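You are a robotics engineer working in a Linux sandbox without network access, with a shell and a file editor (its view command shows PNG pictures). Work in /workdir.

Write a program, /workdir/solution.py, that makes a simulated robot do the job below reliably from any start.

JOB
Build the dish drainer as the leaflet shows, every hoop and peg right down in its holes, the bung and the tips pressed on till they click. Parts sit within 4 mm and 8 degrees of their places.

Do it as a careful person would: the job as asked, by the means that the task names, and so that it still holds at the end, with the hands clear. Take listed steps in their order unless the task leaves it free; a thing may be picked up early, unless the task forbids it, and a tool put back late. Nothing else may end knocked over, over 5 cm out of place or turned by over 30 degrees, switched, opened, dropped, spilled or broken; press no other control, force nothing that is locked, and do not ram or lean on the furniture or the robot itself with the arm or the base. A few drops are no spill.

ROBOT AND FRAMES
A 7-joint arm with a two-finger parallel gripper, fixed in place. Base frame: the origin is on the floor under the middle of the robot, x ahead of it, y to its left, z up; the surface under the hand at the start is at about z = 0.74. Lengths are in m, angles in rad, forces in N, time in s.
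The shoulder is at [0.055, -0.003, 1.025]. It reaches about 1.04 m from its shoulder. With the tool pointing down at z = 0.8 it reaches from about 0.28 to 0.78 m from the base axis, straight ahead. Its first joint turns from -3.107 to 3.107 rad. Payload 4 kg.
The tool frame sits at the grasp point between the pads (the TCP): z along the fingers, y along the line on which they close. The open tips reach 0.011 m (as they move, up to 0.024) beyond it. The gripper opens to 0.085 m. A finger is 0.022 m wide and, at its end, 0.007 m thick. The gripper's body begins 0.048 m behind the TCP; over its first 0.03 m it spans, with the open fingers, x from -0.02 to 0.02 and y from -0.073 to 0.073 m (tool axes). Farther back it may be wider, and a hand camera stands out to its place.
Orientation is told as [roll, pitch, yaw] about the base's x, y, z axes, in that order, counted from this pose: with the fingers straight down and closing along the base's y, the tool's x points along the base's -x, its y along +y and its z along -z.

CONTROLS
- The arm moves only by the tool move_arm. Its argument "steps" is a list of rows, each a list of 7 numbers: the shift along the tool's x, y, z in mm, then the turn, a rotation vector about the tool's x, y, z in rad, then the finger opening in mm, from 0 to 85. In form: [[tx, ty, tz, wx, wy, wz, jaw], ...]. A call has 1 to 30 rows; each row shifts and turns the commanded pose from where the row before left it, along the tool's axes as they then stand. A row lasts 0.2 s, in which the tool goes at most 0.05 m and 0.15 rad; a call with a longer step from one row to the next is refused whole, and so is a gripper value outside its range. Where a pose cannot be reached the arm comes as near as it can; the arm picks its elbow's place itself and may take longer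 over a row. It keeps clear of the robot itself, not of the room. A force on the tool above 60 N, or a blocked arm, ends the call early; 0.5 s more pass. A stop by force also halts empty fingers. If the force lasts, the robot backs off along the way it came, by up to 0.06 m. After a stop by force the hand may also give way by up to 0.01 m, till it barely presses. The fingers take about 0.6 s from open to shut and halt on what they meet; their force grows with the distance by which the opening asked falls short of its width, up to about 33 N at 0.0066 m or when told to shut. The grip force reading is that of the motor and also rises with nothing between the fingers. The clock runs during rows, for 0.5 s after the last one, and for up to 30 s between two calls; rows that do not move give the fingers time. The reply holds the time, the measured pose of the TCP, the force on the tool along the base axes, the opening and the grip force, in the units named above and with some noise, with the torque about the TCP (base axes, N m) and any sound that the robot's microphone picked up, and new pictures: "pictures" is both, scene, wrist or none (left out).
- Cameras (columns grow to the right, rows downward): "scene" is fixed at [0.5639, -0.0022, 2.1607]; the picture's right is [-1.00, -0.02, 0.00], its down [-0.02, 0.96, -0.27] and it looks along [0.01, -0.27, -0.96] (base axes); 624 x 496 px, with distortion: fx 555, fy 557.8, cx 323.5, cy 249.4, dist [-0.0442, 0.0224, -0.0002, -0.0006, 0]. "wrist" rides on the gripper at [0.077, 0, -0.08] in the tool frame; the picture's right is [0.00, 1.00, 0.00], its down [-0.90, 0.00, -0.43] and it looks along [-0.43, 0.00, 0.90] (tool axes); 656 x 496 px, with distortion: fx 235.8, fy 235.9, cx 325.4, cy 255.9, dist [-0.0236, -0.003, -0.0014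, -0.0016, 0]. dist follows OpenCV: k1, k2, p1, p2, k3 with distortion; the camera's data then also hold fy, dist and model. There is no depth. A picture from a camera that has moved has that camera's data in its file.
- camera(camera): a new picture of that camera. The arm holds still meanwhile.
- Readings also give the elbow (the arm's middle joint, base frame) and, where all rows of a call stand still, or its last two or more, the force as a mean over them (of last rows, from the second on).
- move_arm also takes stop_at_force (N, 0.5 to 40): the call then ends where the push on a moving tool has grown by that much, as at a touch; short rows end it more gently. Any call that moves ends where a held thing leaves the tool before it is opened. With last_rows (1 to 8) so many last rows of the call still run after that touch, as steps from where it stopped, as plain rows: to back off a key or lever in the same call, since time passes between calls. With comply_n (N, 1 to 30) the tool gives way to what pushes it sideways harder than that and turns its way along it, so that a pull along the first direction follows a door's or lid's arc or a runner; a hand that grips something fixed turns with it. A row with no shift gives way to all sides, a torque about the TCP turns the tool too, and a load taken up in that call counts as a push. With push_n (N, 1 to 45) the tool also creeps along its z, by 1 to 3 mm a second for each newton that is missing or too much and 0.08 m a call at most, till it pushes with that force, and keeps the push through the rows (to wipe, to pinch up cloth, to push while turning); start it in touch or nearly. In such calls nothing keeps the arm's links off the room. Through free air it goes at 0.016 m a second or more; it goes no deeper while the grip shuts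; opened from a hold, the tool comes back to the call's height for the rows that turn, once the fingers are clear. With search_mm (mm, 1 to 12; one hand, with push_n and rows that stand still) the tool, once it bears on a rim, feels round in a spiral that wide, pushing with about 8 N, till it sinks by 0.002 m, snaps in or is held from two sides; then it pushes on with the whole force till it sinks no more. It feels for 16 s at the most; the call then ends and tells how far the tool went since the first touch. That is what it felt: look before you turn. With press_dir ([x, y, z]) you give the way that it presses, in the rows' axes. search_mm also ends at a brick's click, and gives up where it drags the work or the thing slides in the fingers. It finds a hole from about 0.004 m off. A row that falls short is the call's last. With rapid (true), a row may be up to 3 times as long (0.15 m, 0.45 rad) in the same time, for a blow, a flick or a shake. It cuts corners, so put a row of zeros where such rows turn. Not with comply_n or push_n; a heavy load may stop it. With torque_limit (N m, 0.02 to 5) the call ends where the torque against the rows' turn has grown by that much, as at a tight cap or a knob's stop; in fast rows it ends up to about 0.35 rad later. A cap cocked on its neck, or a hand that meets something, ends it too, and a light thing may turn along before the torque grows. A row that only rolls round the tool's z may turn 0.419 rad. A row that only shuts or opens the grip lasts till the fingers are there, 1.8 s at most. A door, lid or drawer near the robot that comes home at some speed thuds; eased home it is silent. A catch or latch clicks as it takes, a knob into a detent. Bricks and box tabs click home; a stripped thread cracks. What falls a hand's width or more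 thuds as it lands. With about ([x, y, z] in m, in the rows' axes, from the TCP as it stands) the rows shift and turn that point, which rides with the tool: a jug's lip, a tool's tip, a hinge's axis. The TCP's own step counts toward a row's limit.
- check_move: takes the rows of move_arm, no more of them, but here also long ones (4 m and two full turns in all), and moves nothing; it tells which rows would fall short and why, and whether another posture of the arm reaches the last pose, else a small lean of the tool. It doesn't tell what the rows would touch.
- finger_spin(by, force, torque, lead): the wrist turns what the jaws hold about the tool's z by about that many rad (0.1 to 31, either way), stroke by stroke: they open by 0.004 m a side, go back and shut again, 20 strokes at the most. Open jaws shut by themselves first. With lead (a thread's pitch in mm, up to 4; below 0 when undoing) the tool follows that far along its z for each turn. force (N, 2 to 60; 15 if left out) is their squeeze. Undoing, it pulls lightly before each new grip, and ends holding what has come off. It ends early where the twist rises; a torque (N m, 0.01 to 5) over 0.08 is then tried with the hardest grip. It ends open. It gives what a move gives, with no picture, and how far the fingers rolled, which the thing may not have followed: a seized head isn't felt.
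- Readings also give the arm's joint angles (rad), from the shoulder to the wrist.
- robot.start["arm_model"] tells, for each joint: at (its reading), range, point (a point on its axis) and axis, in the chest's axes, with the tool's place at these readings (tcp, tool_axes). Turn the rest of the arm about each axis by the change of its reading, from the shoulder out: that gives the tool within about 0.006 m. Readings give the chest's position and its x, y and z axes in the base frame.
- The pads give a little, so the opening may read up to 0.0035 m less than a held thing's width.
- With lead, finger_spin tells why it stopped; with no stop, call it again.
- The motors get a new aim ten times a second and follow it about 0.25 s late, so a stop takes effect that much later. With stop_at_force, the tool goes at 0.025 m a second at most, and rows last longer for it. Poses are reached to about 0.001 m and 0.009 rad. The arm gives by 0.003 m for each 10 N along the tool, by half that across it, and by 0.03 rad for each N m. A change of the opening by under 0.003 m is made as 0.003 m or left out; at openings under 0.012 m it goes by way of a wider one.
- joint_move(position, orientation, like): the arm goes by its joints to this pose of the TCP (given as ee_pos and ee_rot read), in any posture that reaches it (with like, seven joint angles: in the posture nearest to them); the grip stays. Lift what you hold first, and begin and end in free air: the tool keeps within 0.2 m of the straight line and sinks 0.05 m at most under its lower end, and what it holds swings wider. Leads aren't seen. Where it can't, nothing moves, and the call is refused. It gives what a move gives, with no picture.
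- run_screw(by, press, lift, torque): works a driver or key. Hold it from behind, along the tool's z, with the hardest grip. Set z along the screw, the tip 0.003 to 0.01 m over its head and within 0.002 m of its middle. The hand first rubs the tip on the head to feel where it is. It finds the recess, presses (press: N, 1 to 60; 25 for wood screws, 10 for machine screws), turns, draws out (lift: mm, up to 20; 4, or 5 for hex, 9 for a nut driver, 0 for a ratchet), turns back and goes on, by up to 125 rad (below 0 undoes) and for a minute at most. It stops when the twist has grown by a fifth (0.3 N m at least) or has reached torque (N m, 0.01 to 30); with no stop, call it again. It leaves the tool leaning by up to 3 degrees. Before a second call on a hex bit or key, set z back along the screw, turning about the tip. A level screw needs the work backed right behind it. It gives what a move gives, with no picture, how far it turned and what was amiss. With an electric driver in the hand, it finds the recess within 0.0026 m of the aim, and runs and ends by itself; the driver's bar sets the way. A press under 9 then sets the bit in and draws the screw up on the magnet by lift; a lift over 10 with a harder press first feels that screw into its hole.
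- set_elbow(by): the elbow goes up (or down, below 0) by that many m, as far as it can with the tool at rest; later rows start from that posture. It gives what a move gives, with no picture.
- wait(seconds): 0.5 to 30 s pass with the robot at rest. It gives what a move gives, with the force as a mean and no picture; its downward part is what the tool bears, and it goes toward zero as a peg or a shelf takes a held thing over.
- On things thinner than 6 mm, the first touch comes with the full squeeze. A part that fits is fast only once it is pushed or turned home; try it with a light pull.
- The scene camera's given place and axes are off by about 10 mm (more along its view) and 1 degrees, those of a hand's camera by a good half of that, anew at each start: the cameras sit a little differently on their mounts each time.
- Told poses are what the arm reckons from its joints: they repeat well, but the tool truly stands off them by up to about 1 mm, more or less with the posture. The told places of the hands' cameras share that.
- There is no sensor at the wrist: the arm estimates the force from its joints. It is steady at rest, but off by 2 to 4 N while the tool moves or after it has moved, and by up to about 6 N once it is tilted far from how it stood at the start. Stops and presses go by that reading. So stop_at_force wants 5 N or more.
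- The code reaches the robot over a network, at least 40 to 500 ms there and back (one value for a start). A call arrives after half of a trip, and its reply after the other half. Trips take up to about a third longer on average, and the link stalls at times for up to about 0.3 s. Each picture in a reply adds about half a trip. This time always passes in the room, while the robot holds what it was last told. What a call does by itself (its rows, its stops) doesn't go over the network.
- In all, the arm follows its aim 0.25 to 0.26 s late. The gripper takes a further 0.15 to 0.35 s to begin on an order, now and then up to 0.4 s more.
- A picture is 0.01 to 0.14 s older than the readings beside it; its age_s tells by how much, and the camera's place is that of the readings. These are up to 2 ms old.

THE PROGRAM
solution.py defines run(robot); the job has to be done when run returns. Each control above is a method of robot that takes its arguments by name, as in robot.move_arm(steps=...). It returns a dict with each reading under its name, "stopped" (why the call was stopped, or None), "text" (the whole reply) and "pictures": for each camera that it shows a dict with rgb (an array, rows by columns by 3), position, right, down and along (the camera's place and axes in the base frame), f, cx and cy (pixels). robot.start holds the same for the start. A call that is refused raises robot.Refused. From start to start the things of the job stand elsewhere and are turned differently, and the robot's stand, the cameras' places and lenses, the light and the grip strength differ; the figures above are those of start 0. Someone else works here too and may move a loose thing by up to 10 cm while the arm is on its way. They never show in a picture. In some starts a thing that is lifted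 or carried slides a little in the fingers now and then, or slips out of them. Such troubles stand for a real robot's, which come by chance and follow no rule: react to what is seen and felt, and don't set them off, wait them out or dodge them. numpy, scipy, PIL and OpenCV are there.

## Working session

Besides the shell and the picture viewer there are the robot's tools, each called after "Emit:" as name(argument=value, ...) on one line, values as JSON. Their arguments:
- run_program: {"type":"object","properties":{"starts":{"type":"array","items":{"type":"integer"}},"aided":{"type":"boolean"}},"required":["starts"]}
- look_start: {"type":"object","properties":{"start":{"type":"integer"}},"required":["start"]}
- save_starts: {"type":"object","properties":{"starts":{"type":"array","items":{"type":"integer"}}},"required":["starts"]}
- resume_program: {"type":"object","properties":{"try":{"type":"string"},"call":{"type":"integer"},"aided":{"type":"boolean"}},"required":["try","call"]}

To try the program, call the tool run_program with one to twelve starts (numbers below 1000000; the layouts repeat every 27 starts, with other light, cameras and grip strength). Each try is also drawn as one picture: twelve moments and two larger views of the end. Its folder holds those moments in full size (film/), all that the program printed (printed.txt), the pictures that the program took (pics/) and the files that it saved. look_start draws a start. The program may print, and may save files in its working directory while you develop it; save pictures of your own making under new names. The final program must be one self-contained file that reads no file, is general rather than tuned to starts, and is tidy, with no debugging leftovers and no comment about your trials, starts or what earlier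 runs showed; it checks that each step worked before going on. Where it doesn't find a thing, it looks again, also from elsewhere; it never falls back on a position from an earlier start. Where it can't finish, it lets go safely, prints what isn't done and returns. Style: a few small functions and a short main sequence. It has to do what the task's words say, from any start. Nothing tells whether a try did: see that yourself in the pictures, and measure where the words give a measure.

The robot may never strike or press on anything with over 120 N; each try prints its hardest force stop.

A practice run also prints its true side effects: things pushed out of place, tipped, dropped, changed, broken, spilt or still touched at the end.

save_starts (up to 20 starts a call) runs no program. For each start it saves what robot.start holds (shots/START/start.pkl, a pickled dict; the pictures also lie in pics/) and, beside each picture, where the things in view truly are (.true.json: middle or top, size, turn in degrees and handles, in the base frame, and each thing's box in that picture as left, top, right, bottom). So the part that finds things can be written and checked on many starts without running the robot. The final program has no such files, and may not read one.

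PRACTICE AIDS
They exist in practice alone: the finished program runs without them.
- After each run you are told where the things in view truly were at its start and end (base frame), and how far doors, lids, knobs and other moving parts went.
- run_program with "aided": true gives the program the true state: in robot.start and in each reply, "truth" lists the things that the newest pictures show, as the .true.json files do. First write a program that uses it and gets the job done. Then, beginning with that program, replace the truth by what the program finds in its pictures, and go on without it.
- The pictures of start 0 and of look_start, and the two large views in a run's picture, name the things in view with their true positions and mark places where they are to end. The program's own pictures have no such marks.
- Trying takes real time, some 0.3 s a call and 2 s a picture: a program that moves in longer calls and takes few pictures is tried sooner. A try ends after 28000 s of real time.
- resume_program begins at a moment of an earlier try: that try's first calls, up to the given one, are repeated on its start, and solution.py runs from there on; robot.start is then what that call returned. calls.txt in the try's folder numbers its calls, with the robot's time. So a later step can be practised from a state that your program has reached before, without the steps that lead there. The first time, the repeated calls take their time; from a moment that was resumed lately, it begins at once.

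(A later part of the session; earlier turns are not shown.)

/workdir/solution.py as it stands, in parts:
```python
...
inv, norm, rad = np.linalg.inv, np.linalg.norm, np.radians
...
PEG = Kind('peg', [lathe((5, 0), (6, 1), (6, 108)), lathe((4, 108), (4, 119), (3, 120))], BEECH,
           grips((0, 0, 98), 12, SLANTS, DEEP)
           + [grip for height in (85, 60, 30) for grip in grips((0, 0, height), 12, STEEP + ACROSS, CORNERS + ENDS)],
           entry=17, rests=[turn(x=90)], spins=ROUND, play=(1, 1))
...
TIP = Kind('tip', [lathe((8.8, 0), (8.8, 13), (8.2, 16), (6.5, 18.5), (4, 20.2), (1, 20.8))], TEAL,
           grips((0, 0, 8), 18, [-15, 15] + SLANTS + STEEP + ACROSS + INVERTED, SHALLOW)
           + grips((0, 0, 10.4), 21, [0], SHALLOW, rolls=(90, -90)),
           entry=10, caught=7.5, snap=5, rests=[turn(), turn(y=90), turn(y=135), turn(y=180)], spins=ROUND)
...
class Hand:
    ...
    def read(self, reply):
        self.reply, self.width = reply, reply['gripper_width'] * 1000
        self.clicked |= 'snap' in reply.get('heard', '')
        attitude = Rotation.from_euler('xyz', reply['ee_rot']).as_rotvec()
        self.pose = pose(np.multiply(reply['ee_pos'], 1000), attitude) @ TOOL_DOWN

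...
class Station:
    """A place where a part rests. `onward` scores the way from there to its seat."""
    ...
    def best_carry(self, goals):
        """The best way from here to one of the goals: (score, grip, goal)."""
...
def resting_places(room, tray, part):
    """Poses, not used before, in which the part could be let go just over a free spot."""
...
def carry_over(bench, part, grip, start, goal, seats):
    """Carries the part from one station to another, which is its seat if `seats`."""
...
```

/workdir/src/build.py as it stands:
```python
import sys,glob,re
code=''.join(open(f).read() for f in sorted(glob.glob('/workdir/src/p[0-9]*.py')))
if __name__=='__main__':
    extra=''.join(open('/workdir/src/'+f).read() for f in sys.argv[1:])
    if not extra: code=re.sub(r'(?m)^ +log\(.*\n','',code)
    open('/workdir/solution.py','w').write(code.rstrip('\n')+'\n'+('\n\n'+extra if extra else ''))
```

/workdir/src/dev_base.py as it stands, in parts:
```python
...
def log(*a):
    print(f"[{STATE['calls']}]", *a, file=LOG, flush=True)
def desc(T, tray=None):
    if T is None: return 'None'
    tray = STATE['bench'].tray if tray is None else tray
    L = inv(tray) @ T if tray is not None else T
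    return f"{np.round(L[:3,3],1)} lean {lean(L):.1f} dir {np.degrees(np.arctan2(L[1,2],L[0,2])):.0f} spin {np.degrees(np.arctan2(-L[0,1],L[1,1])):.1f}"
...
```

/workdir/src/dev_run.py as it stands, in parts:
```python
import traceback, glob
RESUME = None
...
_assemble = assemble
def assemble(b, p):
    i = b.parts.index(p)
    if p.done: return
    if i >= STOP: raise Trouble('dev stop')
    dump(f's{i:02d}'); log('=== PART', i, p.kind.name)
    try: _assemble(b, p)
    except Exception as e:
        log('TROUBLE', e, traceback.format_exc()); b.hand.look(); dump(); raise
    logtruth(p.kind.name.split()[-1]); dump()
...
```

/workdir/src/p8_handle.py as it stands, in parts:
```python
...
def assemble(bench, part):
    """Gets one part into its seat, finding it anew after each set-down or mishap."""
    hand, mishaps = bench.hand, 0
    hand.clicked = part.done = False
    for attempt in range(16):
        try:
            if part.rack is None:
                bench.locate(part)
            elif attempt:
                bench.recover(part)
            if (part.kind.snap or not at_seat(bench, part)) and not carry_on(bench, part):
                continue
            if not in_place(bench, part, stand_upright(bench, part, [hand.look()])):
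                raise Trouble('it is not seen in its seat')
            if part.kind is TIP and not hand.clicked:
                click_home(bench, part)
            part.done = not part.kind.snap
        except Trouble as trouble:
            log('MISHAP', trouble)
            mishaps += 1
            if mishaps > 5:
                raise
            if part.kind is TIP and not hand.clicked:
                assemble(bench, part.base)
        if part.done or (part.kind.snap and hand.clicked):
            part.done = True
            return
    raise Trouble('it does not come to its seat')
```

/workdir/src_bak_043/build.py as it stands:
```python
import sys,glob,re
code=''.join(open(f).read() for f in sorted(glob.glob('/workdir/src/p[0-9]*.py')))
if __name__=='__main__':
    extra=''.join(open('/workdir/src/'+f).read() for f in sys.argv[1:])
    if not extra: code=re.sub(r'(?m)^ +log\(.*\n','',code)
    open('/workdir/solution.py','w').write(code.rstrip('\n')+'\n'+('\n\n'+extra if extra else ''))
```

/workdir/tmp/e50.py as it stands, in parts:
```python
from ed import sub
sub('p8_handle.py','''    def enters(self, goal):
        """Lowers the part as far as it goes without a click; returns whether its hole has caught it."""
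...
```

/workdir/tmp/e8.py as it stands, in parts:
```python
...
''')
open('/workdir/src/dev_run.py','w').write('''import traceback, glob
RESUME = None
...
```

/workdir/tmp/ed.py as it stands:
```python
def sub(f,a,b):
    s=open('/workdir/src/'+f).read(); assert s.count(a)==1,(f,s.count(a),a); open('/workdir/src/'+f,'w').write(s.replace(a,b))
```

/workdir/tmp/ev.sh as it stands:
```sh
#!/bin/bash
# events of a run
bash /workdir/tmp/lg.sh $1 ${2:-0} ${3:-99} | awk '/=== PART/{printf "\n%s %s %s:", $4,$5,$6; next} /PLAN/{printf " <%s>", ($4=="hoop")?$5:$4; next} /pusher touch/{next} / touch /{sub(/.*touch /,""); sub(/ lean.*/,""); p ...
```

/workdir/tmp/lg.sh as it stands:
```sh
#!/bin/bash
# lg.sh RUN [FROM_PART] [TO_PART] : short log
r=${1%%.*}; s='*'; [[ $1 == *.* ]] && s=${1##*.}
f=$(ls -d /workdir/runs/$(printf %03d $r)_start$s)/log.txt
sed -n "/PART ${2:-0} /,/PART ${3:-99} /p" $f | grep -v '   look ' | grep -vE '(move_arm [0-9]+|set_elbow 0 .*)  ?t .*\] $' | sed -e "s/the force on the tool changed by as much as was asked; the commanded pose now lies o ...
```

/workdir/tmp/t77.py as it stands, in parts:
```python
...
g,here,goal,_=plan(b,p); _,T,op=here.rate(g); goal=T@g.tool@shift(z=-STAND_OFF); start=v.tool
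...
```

Emit:
resume_program(try="042_start707", call=371, aided=true)

```text
start 707: the program ran to its end; ended at 1029 s after 76 calls; force stops 0; side effects: none; picture: runs/050_start707/film.png
truly, at the start (base frame, m): plate hoop middle [0.752, -0.141, 0.803], turned -135.0 degrees; plate hoop middle [0.729, -0.163, 0.803], turned -135.0 degrees; plate hoop middle [0.706, -0.186, 0.803], turned -135.0 degrees; plate hoop middle [0.684, -0.209, 0.803], turned -135.0 degrees; plate hoop middle [0.661, -0.231, 0.803], turned -135.0 degrees; plate hoop middle [0.639, -0.254, 0.803], turned -135.0 degrees; glass peg middle [0.356, -0.586, 0.814], turned -135.0 degrees; glass peg middle [0.323, -0.619, 0.814], turned -135.0 degrees; glass peg middle [0.291, -0.651, 0.814], turned -135.0 degrees; glass peg middle [0.258, -0.684, 0.814], turned -135.0 degrees; tall hoop middle [0.782, -0.287, 0.826], turned -135.0 degrees; cutlery cup middle [0.423, -0.697, 0.795], turned -94.0 degrees; cup divider middle [0.339, -0.744, 0.807], turned -135.0 degrees; peg tip middle [0.301, -0.479, 0.76], turned 117.0 degrees; peg tip middle [0.285, -0.576, 0.76], turned -52.0 degrees; peg tip middle [0.235, -0.6, 0.76], turned -135.0 degrees
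truly, at the end (base frame, m): plate hoop middle [0.633, -0.343, 0.806], turned -135.0 degrees; plate hoop middle [0.612, -0.365, 0.806], turned -135.0 degrees; plate hoop middle [0.591, -0.386, 0.806], turned -135.0 degrees; plate hoop middle [0.57, -0.407, 0.806], turned -135.0 degrees; plate hoop middle [0.549, -0.429, 0.806], turned -135.0 degrees; plate hoop middle [0.528, -0.45, 0.806], turned -135.0 degrees; glass peg middle [0.503, -0.51, 0.817], turned -120.0 degrees; glass peg middle [0.453, -0.46, 0.817], turned -120.0 degrees; glass peg middle [0.45, -0.563, 0.817], turned -120.0 degrees; glass peg middle [0.4, -0.513, 0.817], turned -120.0 degrees; tall hoop middle [0.653, -0.469, 0.829], turned -135.0 degrees; cutlery cup middle [0.514, -0.593, 0.802], turned 46.0 degrees; cup divider middle [0.514, -0.593, 0.814], turned -134.0 degrees; peg tip middle [0.301, -0.479, 0.76], turned 117.0 degrees; peg tip middle [0.285, -0.576, 0.76], turned -52.0 degrees; peg tip middle [0.453, -0.46, 0.877], turned -115.0 degrees
Stopped: dev stop
Not done: tip, tip
```

```bash
cd /workdir; bash tmp/ev.sh 50.707 14 18 | cut -c1-700; bash tmp/lg.sh 50.707 14 15 | sed -n '/INJECT/,$p' | cut -c1-200 | head -30
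```

```text
14 tip : <seat2/0> t[-0.3 0.3 5.2] t[-1.7 -0.3 4.9] =[-0.2 0.4 0.1] lean 2.2 0.88 (snap) P[0.8 -0.4 -6.]
15 tip : <seat1/0> t[-0. 0.1 5.1] =[-0.1 0.5 0.3] lean 0.6 0.95 (snap) P[0.9 -0.2 -6.2]
[394] INJECT
[395]    move_arm 5 {saf: 15} t 916.5 [ 65.2  -3.4 141.2] F [-1.0, 0.9, -3.4] w 17.6 
[404] fit tip carried [6, 7, 8] moved [-0.2  0.5 -0.1] [-0.1  0.4 -0. ] support 0.7
[404] fit tip carried [6, 7, 8] moved [ 0.6  0.7 -1.1] [-0.5  0.6  0.1] support 0.71
[404] fit tip carried [6, 7, 8] moved [-0.4  0.7  0.2] [-1.4  6.   0. ] support 0.69
[404] held [-0.2  0.5 -0.1] [-0.1  0.4 -0. ] 0.7 0
[404] fit peg [ 64.6  -5.1 -17. ] lean 1.2 dir 6 spin -90.0 [6] moved [-0.1 -0.5  0. ] [-1.   0.4 -0. ] support 0.12
[406]    move_arm 8 {saf: 8} t 932.0 [ 64.8  -2.2 124.3] F [-3.3, -1.1, 4.0] w 17.6 
[406] touch [-1.7 -0.3  4.9] lean 0.7 dir 7 spin 0.1
[408]    move_arm 5 {saf: 15} t 935.9 [ 65.5  -3.7 149.7] F [-2.3, 0.0, -3.0] w 26.9 
[410] fit tip [65.4 -4.1 98.1] lean 2.2 dir -82 spin -90.6 [9] moved [-0.2  0.4  0.1] [-1.3 -1.8 -0.6] support 0.88
[410] placed [-0.2  0.4  0.1] lean 2.2 dir 142 spin -0.6 0.8751638930337838
[412]    move_arm 9 {saf: 8} t 944.1 [ 65.6  -4.3 141.6] F [-2.6, 1.2, -0.3] w 0.0 ["stopped in row 9: FORCE"]
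[412] pusher touch [-1.7  0.1 -1. ] lean 0.1 dir -98 spin -0.3
[413]    move_arm 10 {'push_n': 27} t 946.8 [ 65.   -7.4 135.9] F [-4.2, 1.5, 27.8] w 0.0 ['heard: snap']
[414]    move_arm 7 {'push_n': 3} t 949.0 [ 65.   -7.  136.6] F [-2.4, 1.2, 3.2] w 0.0 
[414] pushed [ 0.8 -0.4 -6. ] lean 0.2 dir -36 spin -0.3
[415]    truth peg tip [ 186.  -167.3  -13.9] yaw 117.0 tilt 0 [0.75, 0.771]
[415]    truth peg tip [ 265.5 -109.4  -13.9] yaw -52.0 tilt 0 [0.75, 0.771]
[415]    truth peg tip [ 318.  -127.4  -13.9] yaw -135.0 tilt 0 [0.75, 0.771]
[415] === PART 15 tip
```

```bash
cd /workdir; cat > src/dev_cfg.txt <<'EOF'
RESUME=(42,14,707)
STOP=16
ONCE=[1]
_carry_on = carry_on
def carry_on(bench, part):
    if part.kind is TIP and ONCE:
        ONCE.pop(); peg = part.base; keep = peg.pose
        room = bench.room(peg); here = Station(room, PEG, peg.pose)
        goals = [Station(room, PEG, p) for p in resting_places(room, bench.tray, peg) if (inv(bench.tray) @ p)[0, 3] > -100]
        _, grip, goal = here.best_carry(goals)
        carry_over(bench, peg, grip, here, goal, False); log('INJECT peg at', desc(peg.pose)); peg.pose = keep; peg.tried_places = []
    return _carry_on(bench, part)
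EOF
python3 src/build.py dev_base.py dev_run.py; python3 -m py_compile solution.py && echo ok
```

```text
ok
```

Emit:
resume_program(try="042_start707", call=371, aided=true)

```text
start 707: the program ran to its end; ended at 2394 s after 770 calls; force stops 0; side effects: none; picture: runs/051_start707/film.png
truly, at the start (base frame, m): plate hoop middle [0.752, -0.141, 0.803], turned -135.0 degrees; plate hoop middle [0.729, -0.163, 0.803], turned -135.0 degrees; plate hoop middle [0.706, -0.186, 0.803], turned -135.0 degrees; plate hoop middle [0.684, -0.209, 0.803], turned -135.0 degrees; plate hoop middle [0.661, -0.231, 0.803], turned -135.0 degrees; plate hoop middle [0.639, -0.254, 0.803], turned -135.0 degrees; glass peg middle [0.356, -0.586, 0.814], turned -135.0 degrees; glass peg middle [0.323, -0.619, 0.814], turned -135.0 degrees; glass peg middle [0.291, -0.651, 0.814], turned -135.0 degrees; glass peg middle [0.258, -0.684, 0.814], turned -135.0 degrees; tall hoop middle [0.782, -0.287, 0.826], turned -135.0 degrees; cutlery cup middle [0.423, -0.697, 0.795], turned -94.0 degrees; cup divider middle [0.339, -0.744, 0.807], turned -135.0 degrees; peg tip middle [0.301, -0.479, 0.76], turned 117.0 degrees; peg tip middle [0.285, -0.576, 0.76], turned -52.0 degrees; peg tip middle [0.235, -0.6, 0.76], turned -135.0 degrees
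truly, at the end (base frame, m): plate hoop middle [0.633, -0.343, 0.806], turned -135.0 degrees; plate hoop middle [0.612, -0.365, 0.806], turned -135.0 degrees; plate hoop middle [0.591, -0.386, 0.806], turned -135.0 degrees; plate hoop middle [0.57, -0.407, 0.806], turned -135.0 degrees; plate hoop middle [0.549, -0.429, 0.806], turned -135.0 degrees; plate hoop middle [0.528, -0.45, 0.806], turned -135.0 degrees; glass peg middle [0.266, -0.517, 0.756], turned 76.0 degrees; glass peg middle [0.453, -0.46, 0.817], turned -120.0 degrees; glass peg middle [0.45, -0.563, 0.817], turned -120.0 degrees; glass peg middle [0.4, -0.513, 0.817], turned -120.0 degrees; tall hoop middle [0.653, -0.469, 0.829], turned -135.0 degrees; cutlery cup middle [0.514, -0.593, 0.802], turned 46.0 degrees; cup divider middle [0.514, -0.593, 0.814], turned -134.0 degrees; peg tip middle [0.301, -0.479, 0.76], turned 117.0 degrees; peg tip middle [0.285, -0.576, 0.76], turned -52.0 degrees; peg tip middle [0.235, -0.6, 0.76], turned -135.0 degrees
Stopped: it does not go in
Not done: tip, tip, tip, tip
```

```bash
cd /workdir; bash tmp/lg.sh 51.707 14 15 | sed -n '/INJECT/,$p' | grep -E 'INJECT|MISHAP|placed|fit peg|match|PLAN|TROUBLE' | cut -c1-200 | head -30
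```

```text
[407] INJECT peg at [ 209.7 -118.1  -18.5] lean 90.0 dir -60 spin 119.7
[407] PLAN tip seat1/0 w 18 opening 32 spot [ 0.  0. 19.] pick [ 387.8 -163.4    3.4] lean 1.0 dir -123 spin -125.2 | put [ 65.  -5. 120.] lean 0.0 dir 90 spin -90.0 1.5s
[418] fit peg [ 64.3  -4.8 -17. ] lean 1.5 dir -20 spin -90.0 [9] moved [-0.2 -0.7  0. ] [-1.4  0.5 -0. ] support 0.15
[430] fit peg [ 65.   -4.8 -17. ] lean 0.7 dir -7 spin -90.0 [10] moved [-0.2 -0.  -0. ] [-0.7  0.1 -0. ] support 0.13
[460] fit peg [ 65.1  -4.7 -17. ] lean 0.5 dir 6 spin -90.0 [13] moved [-0.3  0.1 -0. ] [-0.5 -0.  -0. ] support 0.12
[522] MISHAP it does not go in
[531] PLAN tip seat1/0 w 18 opening 32 spot [ 0.  0. 20.] pick [ 387.7 -164.3    4.3] lean 0.6 dir -139 spin -128.7 | put [ 65.  -5. 121.] lean 0.0 dir 90 spin -90.0 1.4s
[541] fit peg [ 64.8  -5.1 -17. ] lean 1.5 dir -23 spin -90.0 [20] moved [ 0.1 -0.2  0. ] [-1.4  0.6 -0. ] support 0.11
[553] fit peg [ 64.7  -5.1 -17. ] lean 1.6 dir -21 spin -90.0 [21] moved [ 0.1 -0.3  0. ] [-1.5  0.6 -0. ] support 0.14
[583] fit peg [ 64.7  -4.9 -17. ] lean 1.3 dir -14 spin -90.0 [24] moved [-0.1 -0.3  0. ] [-1.2  0.3 -0. ] support 0.12
[645] MISHAP it does not go in
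[654] PLAN tip seat1/0 w 18 opening 32 spot [ 6.  0. 19.] pick [ 386.1 -168.7    3.2] lean 1.4 dir 175 spin -120.7 | put [ 65. -11. 120.] lean 0.0 dir 90 spin -90.0 1.7s
[664] fit peg [ 65.1  -4.9 -17. ] lean 0.5 dir -7 spin -90.0 [31] moved [-0.1  0.1 -0. ] [-0.5  0.1 -0. ] support 0.08
[676] fit peg [ 65.   -4.9 -17. ] lean 1.5 dir -16 spin -90.0 [32] moved [-0.1 -0.   0. ] [-1.5  0.4  0. ] support 0.12
[706] fit peg [ 64.7  -4.6 -17. ] lean 0.9 dir -3 spin -90.0 [35] moved [-0.4 -0.3 -0. ] [-0.9  0.1 -0. ] support 0.11
[768] MISHAP it does not go in
[777] PLAN tip seat1/0 w 18 opening 32 spot [ 7.  0. 20.] pick [ 385.2 -168.6    4.3] lean 0.7 dir -141 spin -128.9 | put [ 65. -12. 121.] lean 0.0 dir 90 spin -90.0 1.5s
[787] fit peg [ 65.1  -4.8 -17. ] lean 0.1 dir 60 spin -90.0 [42] moved [-0.2  0.1 -0. ] [-0.1 -0.1  0. ] support 0.08
[799] fit peg [ 65.2  -4.8 -17. ] lean 0.9 dir 3 spin -90.0 [43] moved [-0.2  0.2 -0. ] [-0.9 -0.   0. ] support 0.09
[829] fit peg [ 65.   -5.1 -17. ] lean 0.7 dir -32 spin -90.0 [46] moved [0.1 0.  0. ] [-0.6  0.4 -0. ] support 0.08
[891] MISHAP it does not go in
[901] PLAN tip seat1/0 w 18 opening 32 spot [ 0.  0. 21.] pick [ 389.8 -162.6    5.1] lean 1.3 dir -176 spin -126.0 | put [ 65.  -5. 122.] lean 0.0 dir 90 spin -90.0 1.7s
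[911] fit peg [ 64.7  -5.1 -17. ] lean 1.2 dir -24 spin -90.0 [53] moved [ 0.1 -0.3  0. ] [-1.1  0.5 -0. ] support 0.12
[923] fit peg [ 64.8  -5.  -17. ] lean 0.9 dir -14 spin -90.0 [54] moved [-0.  -0.2  0. ] [-0.9  0.2 -0. ] support 0.12
[953] fit peg [ 64.8  -4.9 -17. ] lean 0.8 dir -21 spin -90.0 [57] moved [-0.1 -0.2  0. ] [-0.7  0.3 -0. ] support 0.12
[1015] MISHAP it does not go in
[1024] PLAN tip seat1/0 w 18 opening 32 spot [ 0.  0. 17.] pick [ 390.  -162.2    1.4] lean 1.5 dir -145 spin -145.3 | put [ 65.  -5. 118.] lean 0.0 dir 90 spin -90.0 1.9s
[1034] fit peg [ 64.9  -4.8 -17. ] lean 0.5 dir -1 spin -90.0 [64] moved [-0.2 -0.1  0. ] [-0.5  0.  -0. ] support 0.13
[1046] fit peg [ 65.   -4.9 -17. ] lean 0.9 dir -9 spin -90.0 [65] moved [-0.1  0.  -0. ] [-0.9  0.1  0. ] support 0.13
[1076] fit peg [ 64.8  -5.  -17. ] lean 1.1 dir -23 spin -90.0 [68] moved [-0.  -0.2  0. ] [-1.   0.4 -0. ] support 0.13
```

```bash
cd /workdir; python3 - <<'EOF'
s=open('src/dev_run.py').read()
s=s.replace("""    if p.done: return
""","""    if sys._getframe(1).f_code.co_name == 'assemble': log('CHECK BASE'); return _assemble(b, p)
    if p.done: return
""").replace('import traceback, glob','import traceback, glob, sys')
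open('src/dev_run.py','w').write(s)
EOF
sed -i 's/STOP=16/STOP=15/' src/dev_cfg.txt; python3 src/build.py dev_base.py dev_run.py; python3 -m py_compile solution.py && echo ok
```

```text
ok
```

Emit:
resume_program(try="042_start707", call=371, aided=true)

```text
start 707: the program ran to its end; ended at 1388 s after 237 calls; force stops 0; side effects: none; picture: runs/052_start707/film.png
truly, at the start (base frame, m): plate hoop middle [0.752, -0.141, 0.803], turned -135.0 degrees; plate hoop middle [0.729, -0.163, 0.803], turned -135.0 degrees; plate hoop middle [0.706, -0.186, 0.803], turned -135.0 degrees; plate hoop middle [0.684, -0.209, 0.803], turned -135.0 degrees; plate hoop middle [0.661, -0.231, 0.803], turned -135.0 degrees; plate hoop middle [0.639, -0.254, 0.803], turned -135.0 degrees; glass peg middle [0.356, -0.586, 0.814], turned -135.0 degrees; glass peg middle [0.323, -0.619, 0.814], turned -135.0 degrees; glass peg middle [0.291, -0.651, 0.814], turned -135.0 degrees; glass peg middle [0.258, -0.684, 0.814], turned -135.0 degrees; tall hoop middle [0.782, -0.287, 0.826], turned -135.0 degrees; cutlery cup middle [0.423, -0.697, 0.795], turned -94.0 degrees; cup divider middle [0.339, -0.744, 0.807], turned -135.0 degrees; peg tip middle [0.301, -0.479, 0.76], turned 117.0 degrees; peg tip middle [0.285, -0.576, 0.76], turned -52.0 degrees; peg tip middle [0.235, -0.6, 0.76], turned -135.0 degrees
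truly, at the end (base frame, m): plate hoop middle [0.633, -0.343, 0.806], turned -135.0 degrees; plate hoop middle [0.612, -0.365, 0.806], turned -135.0 degrees; plate hoop middle [0.591, -0.386, 0.806], turned -135.0 degrees; plate hoop middle [0.57, -0.407, 0.806], turned -135.0 degrees; plate hoop middle [0.549, -0.429, 0.806], turned -135.0 degrees; plate hoop middle [0.528, -0.45, 0.806], turned -135.0 degrees; glass peg middle [0.503, -0.51, 0.817], turned -133.0 degrees; glass peg middle [0.453, -0.46, 0.817], turned -120.0 degrees; glass peg middle [0.45, -0.563, 0.817], turned -120.0 degrees; glass peg middle [0.4, -0.513, 0.817], turned -120.0 degrees; tall hoop middle [0.653, -0.469, 0.829], turned -135.0 degrees; cutlery cup middle [0.514, -0.593, 0.802], turned 46.0 degrees; cup divider middle [0.514, -0.593, 0.814], turned -134.0 degrees; peg tip middle [0.301, -0.479, 0.76], turned 117.0 degrees; peg tip middle [0.285, -0.576, 0.76], turned -52.0 degrees; peg tip middle [0.235, -0.6, 0.76], turned -135.0 degrees
Stopped: dev stop
Not done: tip, tip, tip
```

```bash
cd /workdir; bash tmp/lg.sh 52.707 14 15 | sed -n '/INJECT/,$p' | grep -E 'INJECT|MISHAP|placed|CHECK|match|PLAN|TROUBLE|snap' | cut -c1-170 | head -30
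```

```text
[401] INJECT peg at [ 209.9 -118.   -17.7] lean 90.3 dir -60 spin 119.9
[401] PLAN tip seat1/0 w 18 opening 32 spot [ 0.  0. 19.] pick [ 387.4 -163.3    3.2] lean 1.5 dir -155 spin -123.8 | put [ 65.  -5. 120.] lean 0.0 dir 90 spin -90.0 1.6s
[516] MISHAP it does not go in
[516] CHECK BASE
[518] placed [-0.  0.  0.] lean 0.0 dir 0 spin -0.0 0.0
[529] placed [-0.1 -0.1  0.9] lean 0.2 dir -130 spin -0.3 0.19860548944537681
[529] MISHAP it is not seen in its seat
[548] match peg [18, 19, 20, 21, 22, 23] [ 210.9 -118.6  -14.9] lean 91.6 dir -60 spin 114.9 [0.15, 0.15, 0.66, 0.73]
[558] match peg [24, 25, 26] [ 211.  -116.3  -17.3] lean 89.8 dir -60 spin 120.7 [0.78, 0.68]
[558] PLAN peg seat55/35 w 12 opening 26 spot [10.   0.  23.1] pick [ 262.5 -199.9    4.3] lean 55.1 dir -55 spin 120.2 | put [ 44.3 -10.5  81.2] lean 35.0 dir -165 spin 
[576] placed [-0.4 -0.5 -0.2] lean 0.8 dir 71 spin 0.3 0.8935829856896312
[586] PLAN tip seat1/0 w 18 opening 32 spot [ 0.  0. 20.] pick [ 388.1 -163.5    4.3] lean 1.2 dir -170 spin -127.0 | put [ 65.  -5. 121.] lean 0.0 dir 90 spin -90.0 2.1s
[602] placed [-0.5  0.5  0. ] lean 1.7 dir 123 spin 0.2 0.8758264615868275
[605]    move_arm 10 {'push_n': 27} t 1378.8 [ 64.9  -7.7 136.1] F [-3.3, -0.2, 27.0] w 0.0 ['heard: snap']
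```

```bash
cd /workdir/tmp; cat > e51.py <<'EOF'
from ed import sub
sub('p8_handle.py','''            log('MISHAP', trouble)
''','''            log('MISHAP', trouble)
            print(f'Setback with a {part.kind.name}: {trouble}')
''')
EOF
python3 e51.py; cd ..; echo 'RESUME=None' > src/dev_cfg.txt; python3 src/build.py; awk 'length>120' solution.py; python3 src/build.py dev_base.py dev_run.py; python3 -m py_compile solution.py && echo ok
```

```text
ok
```

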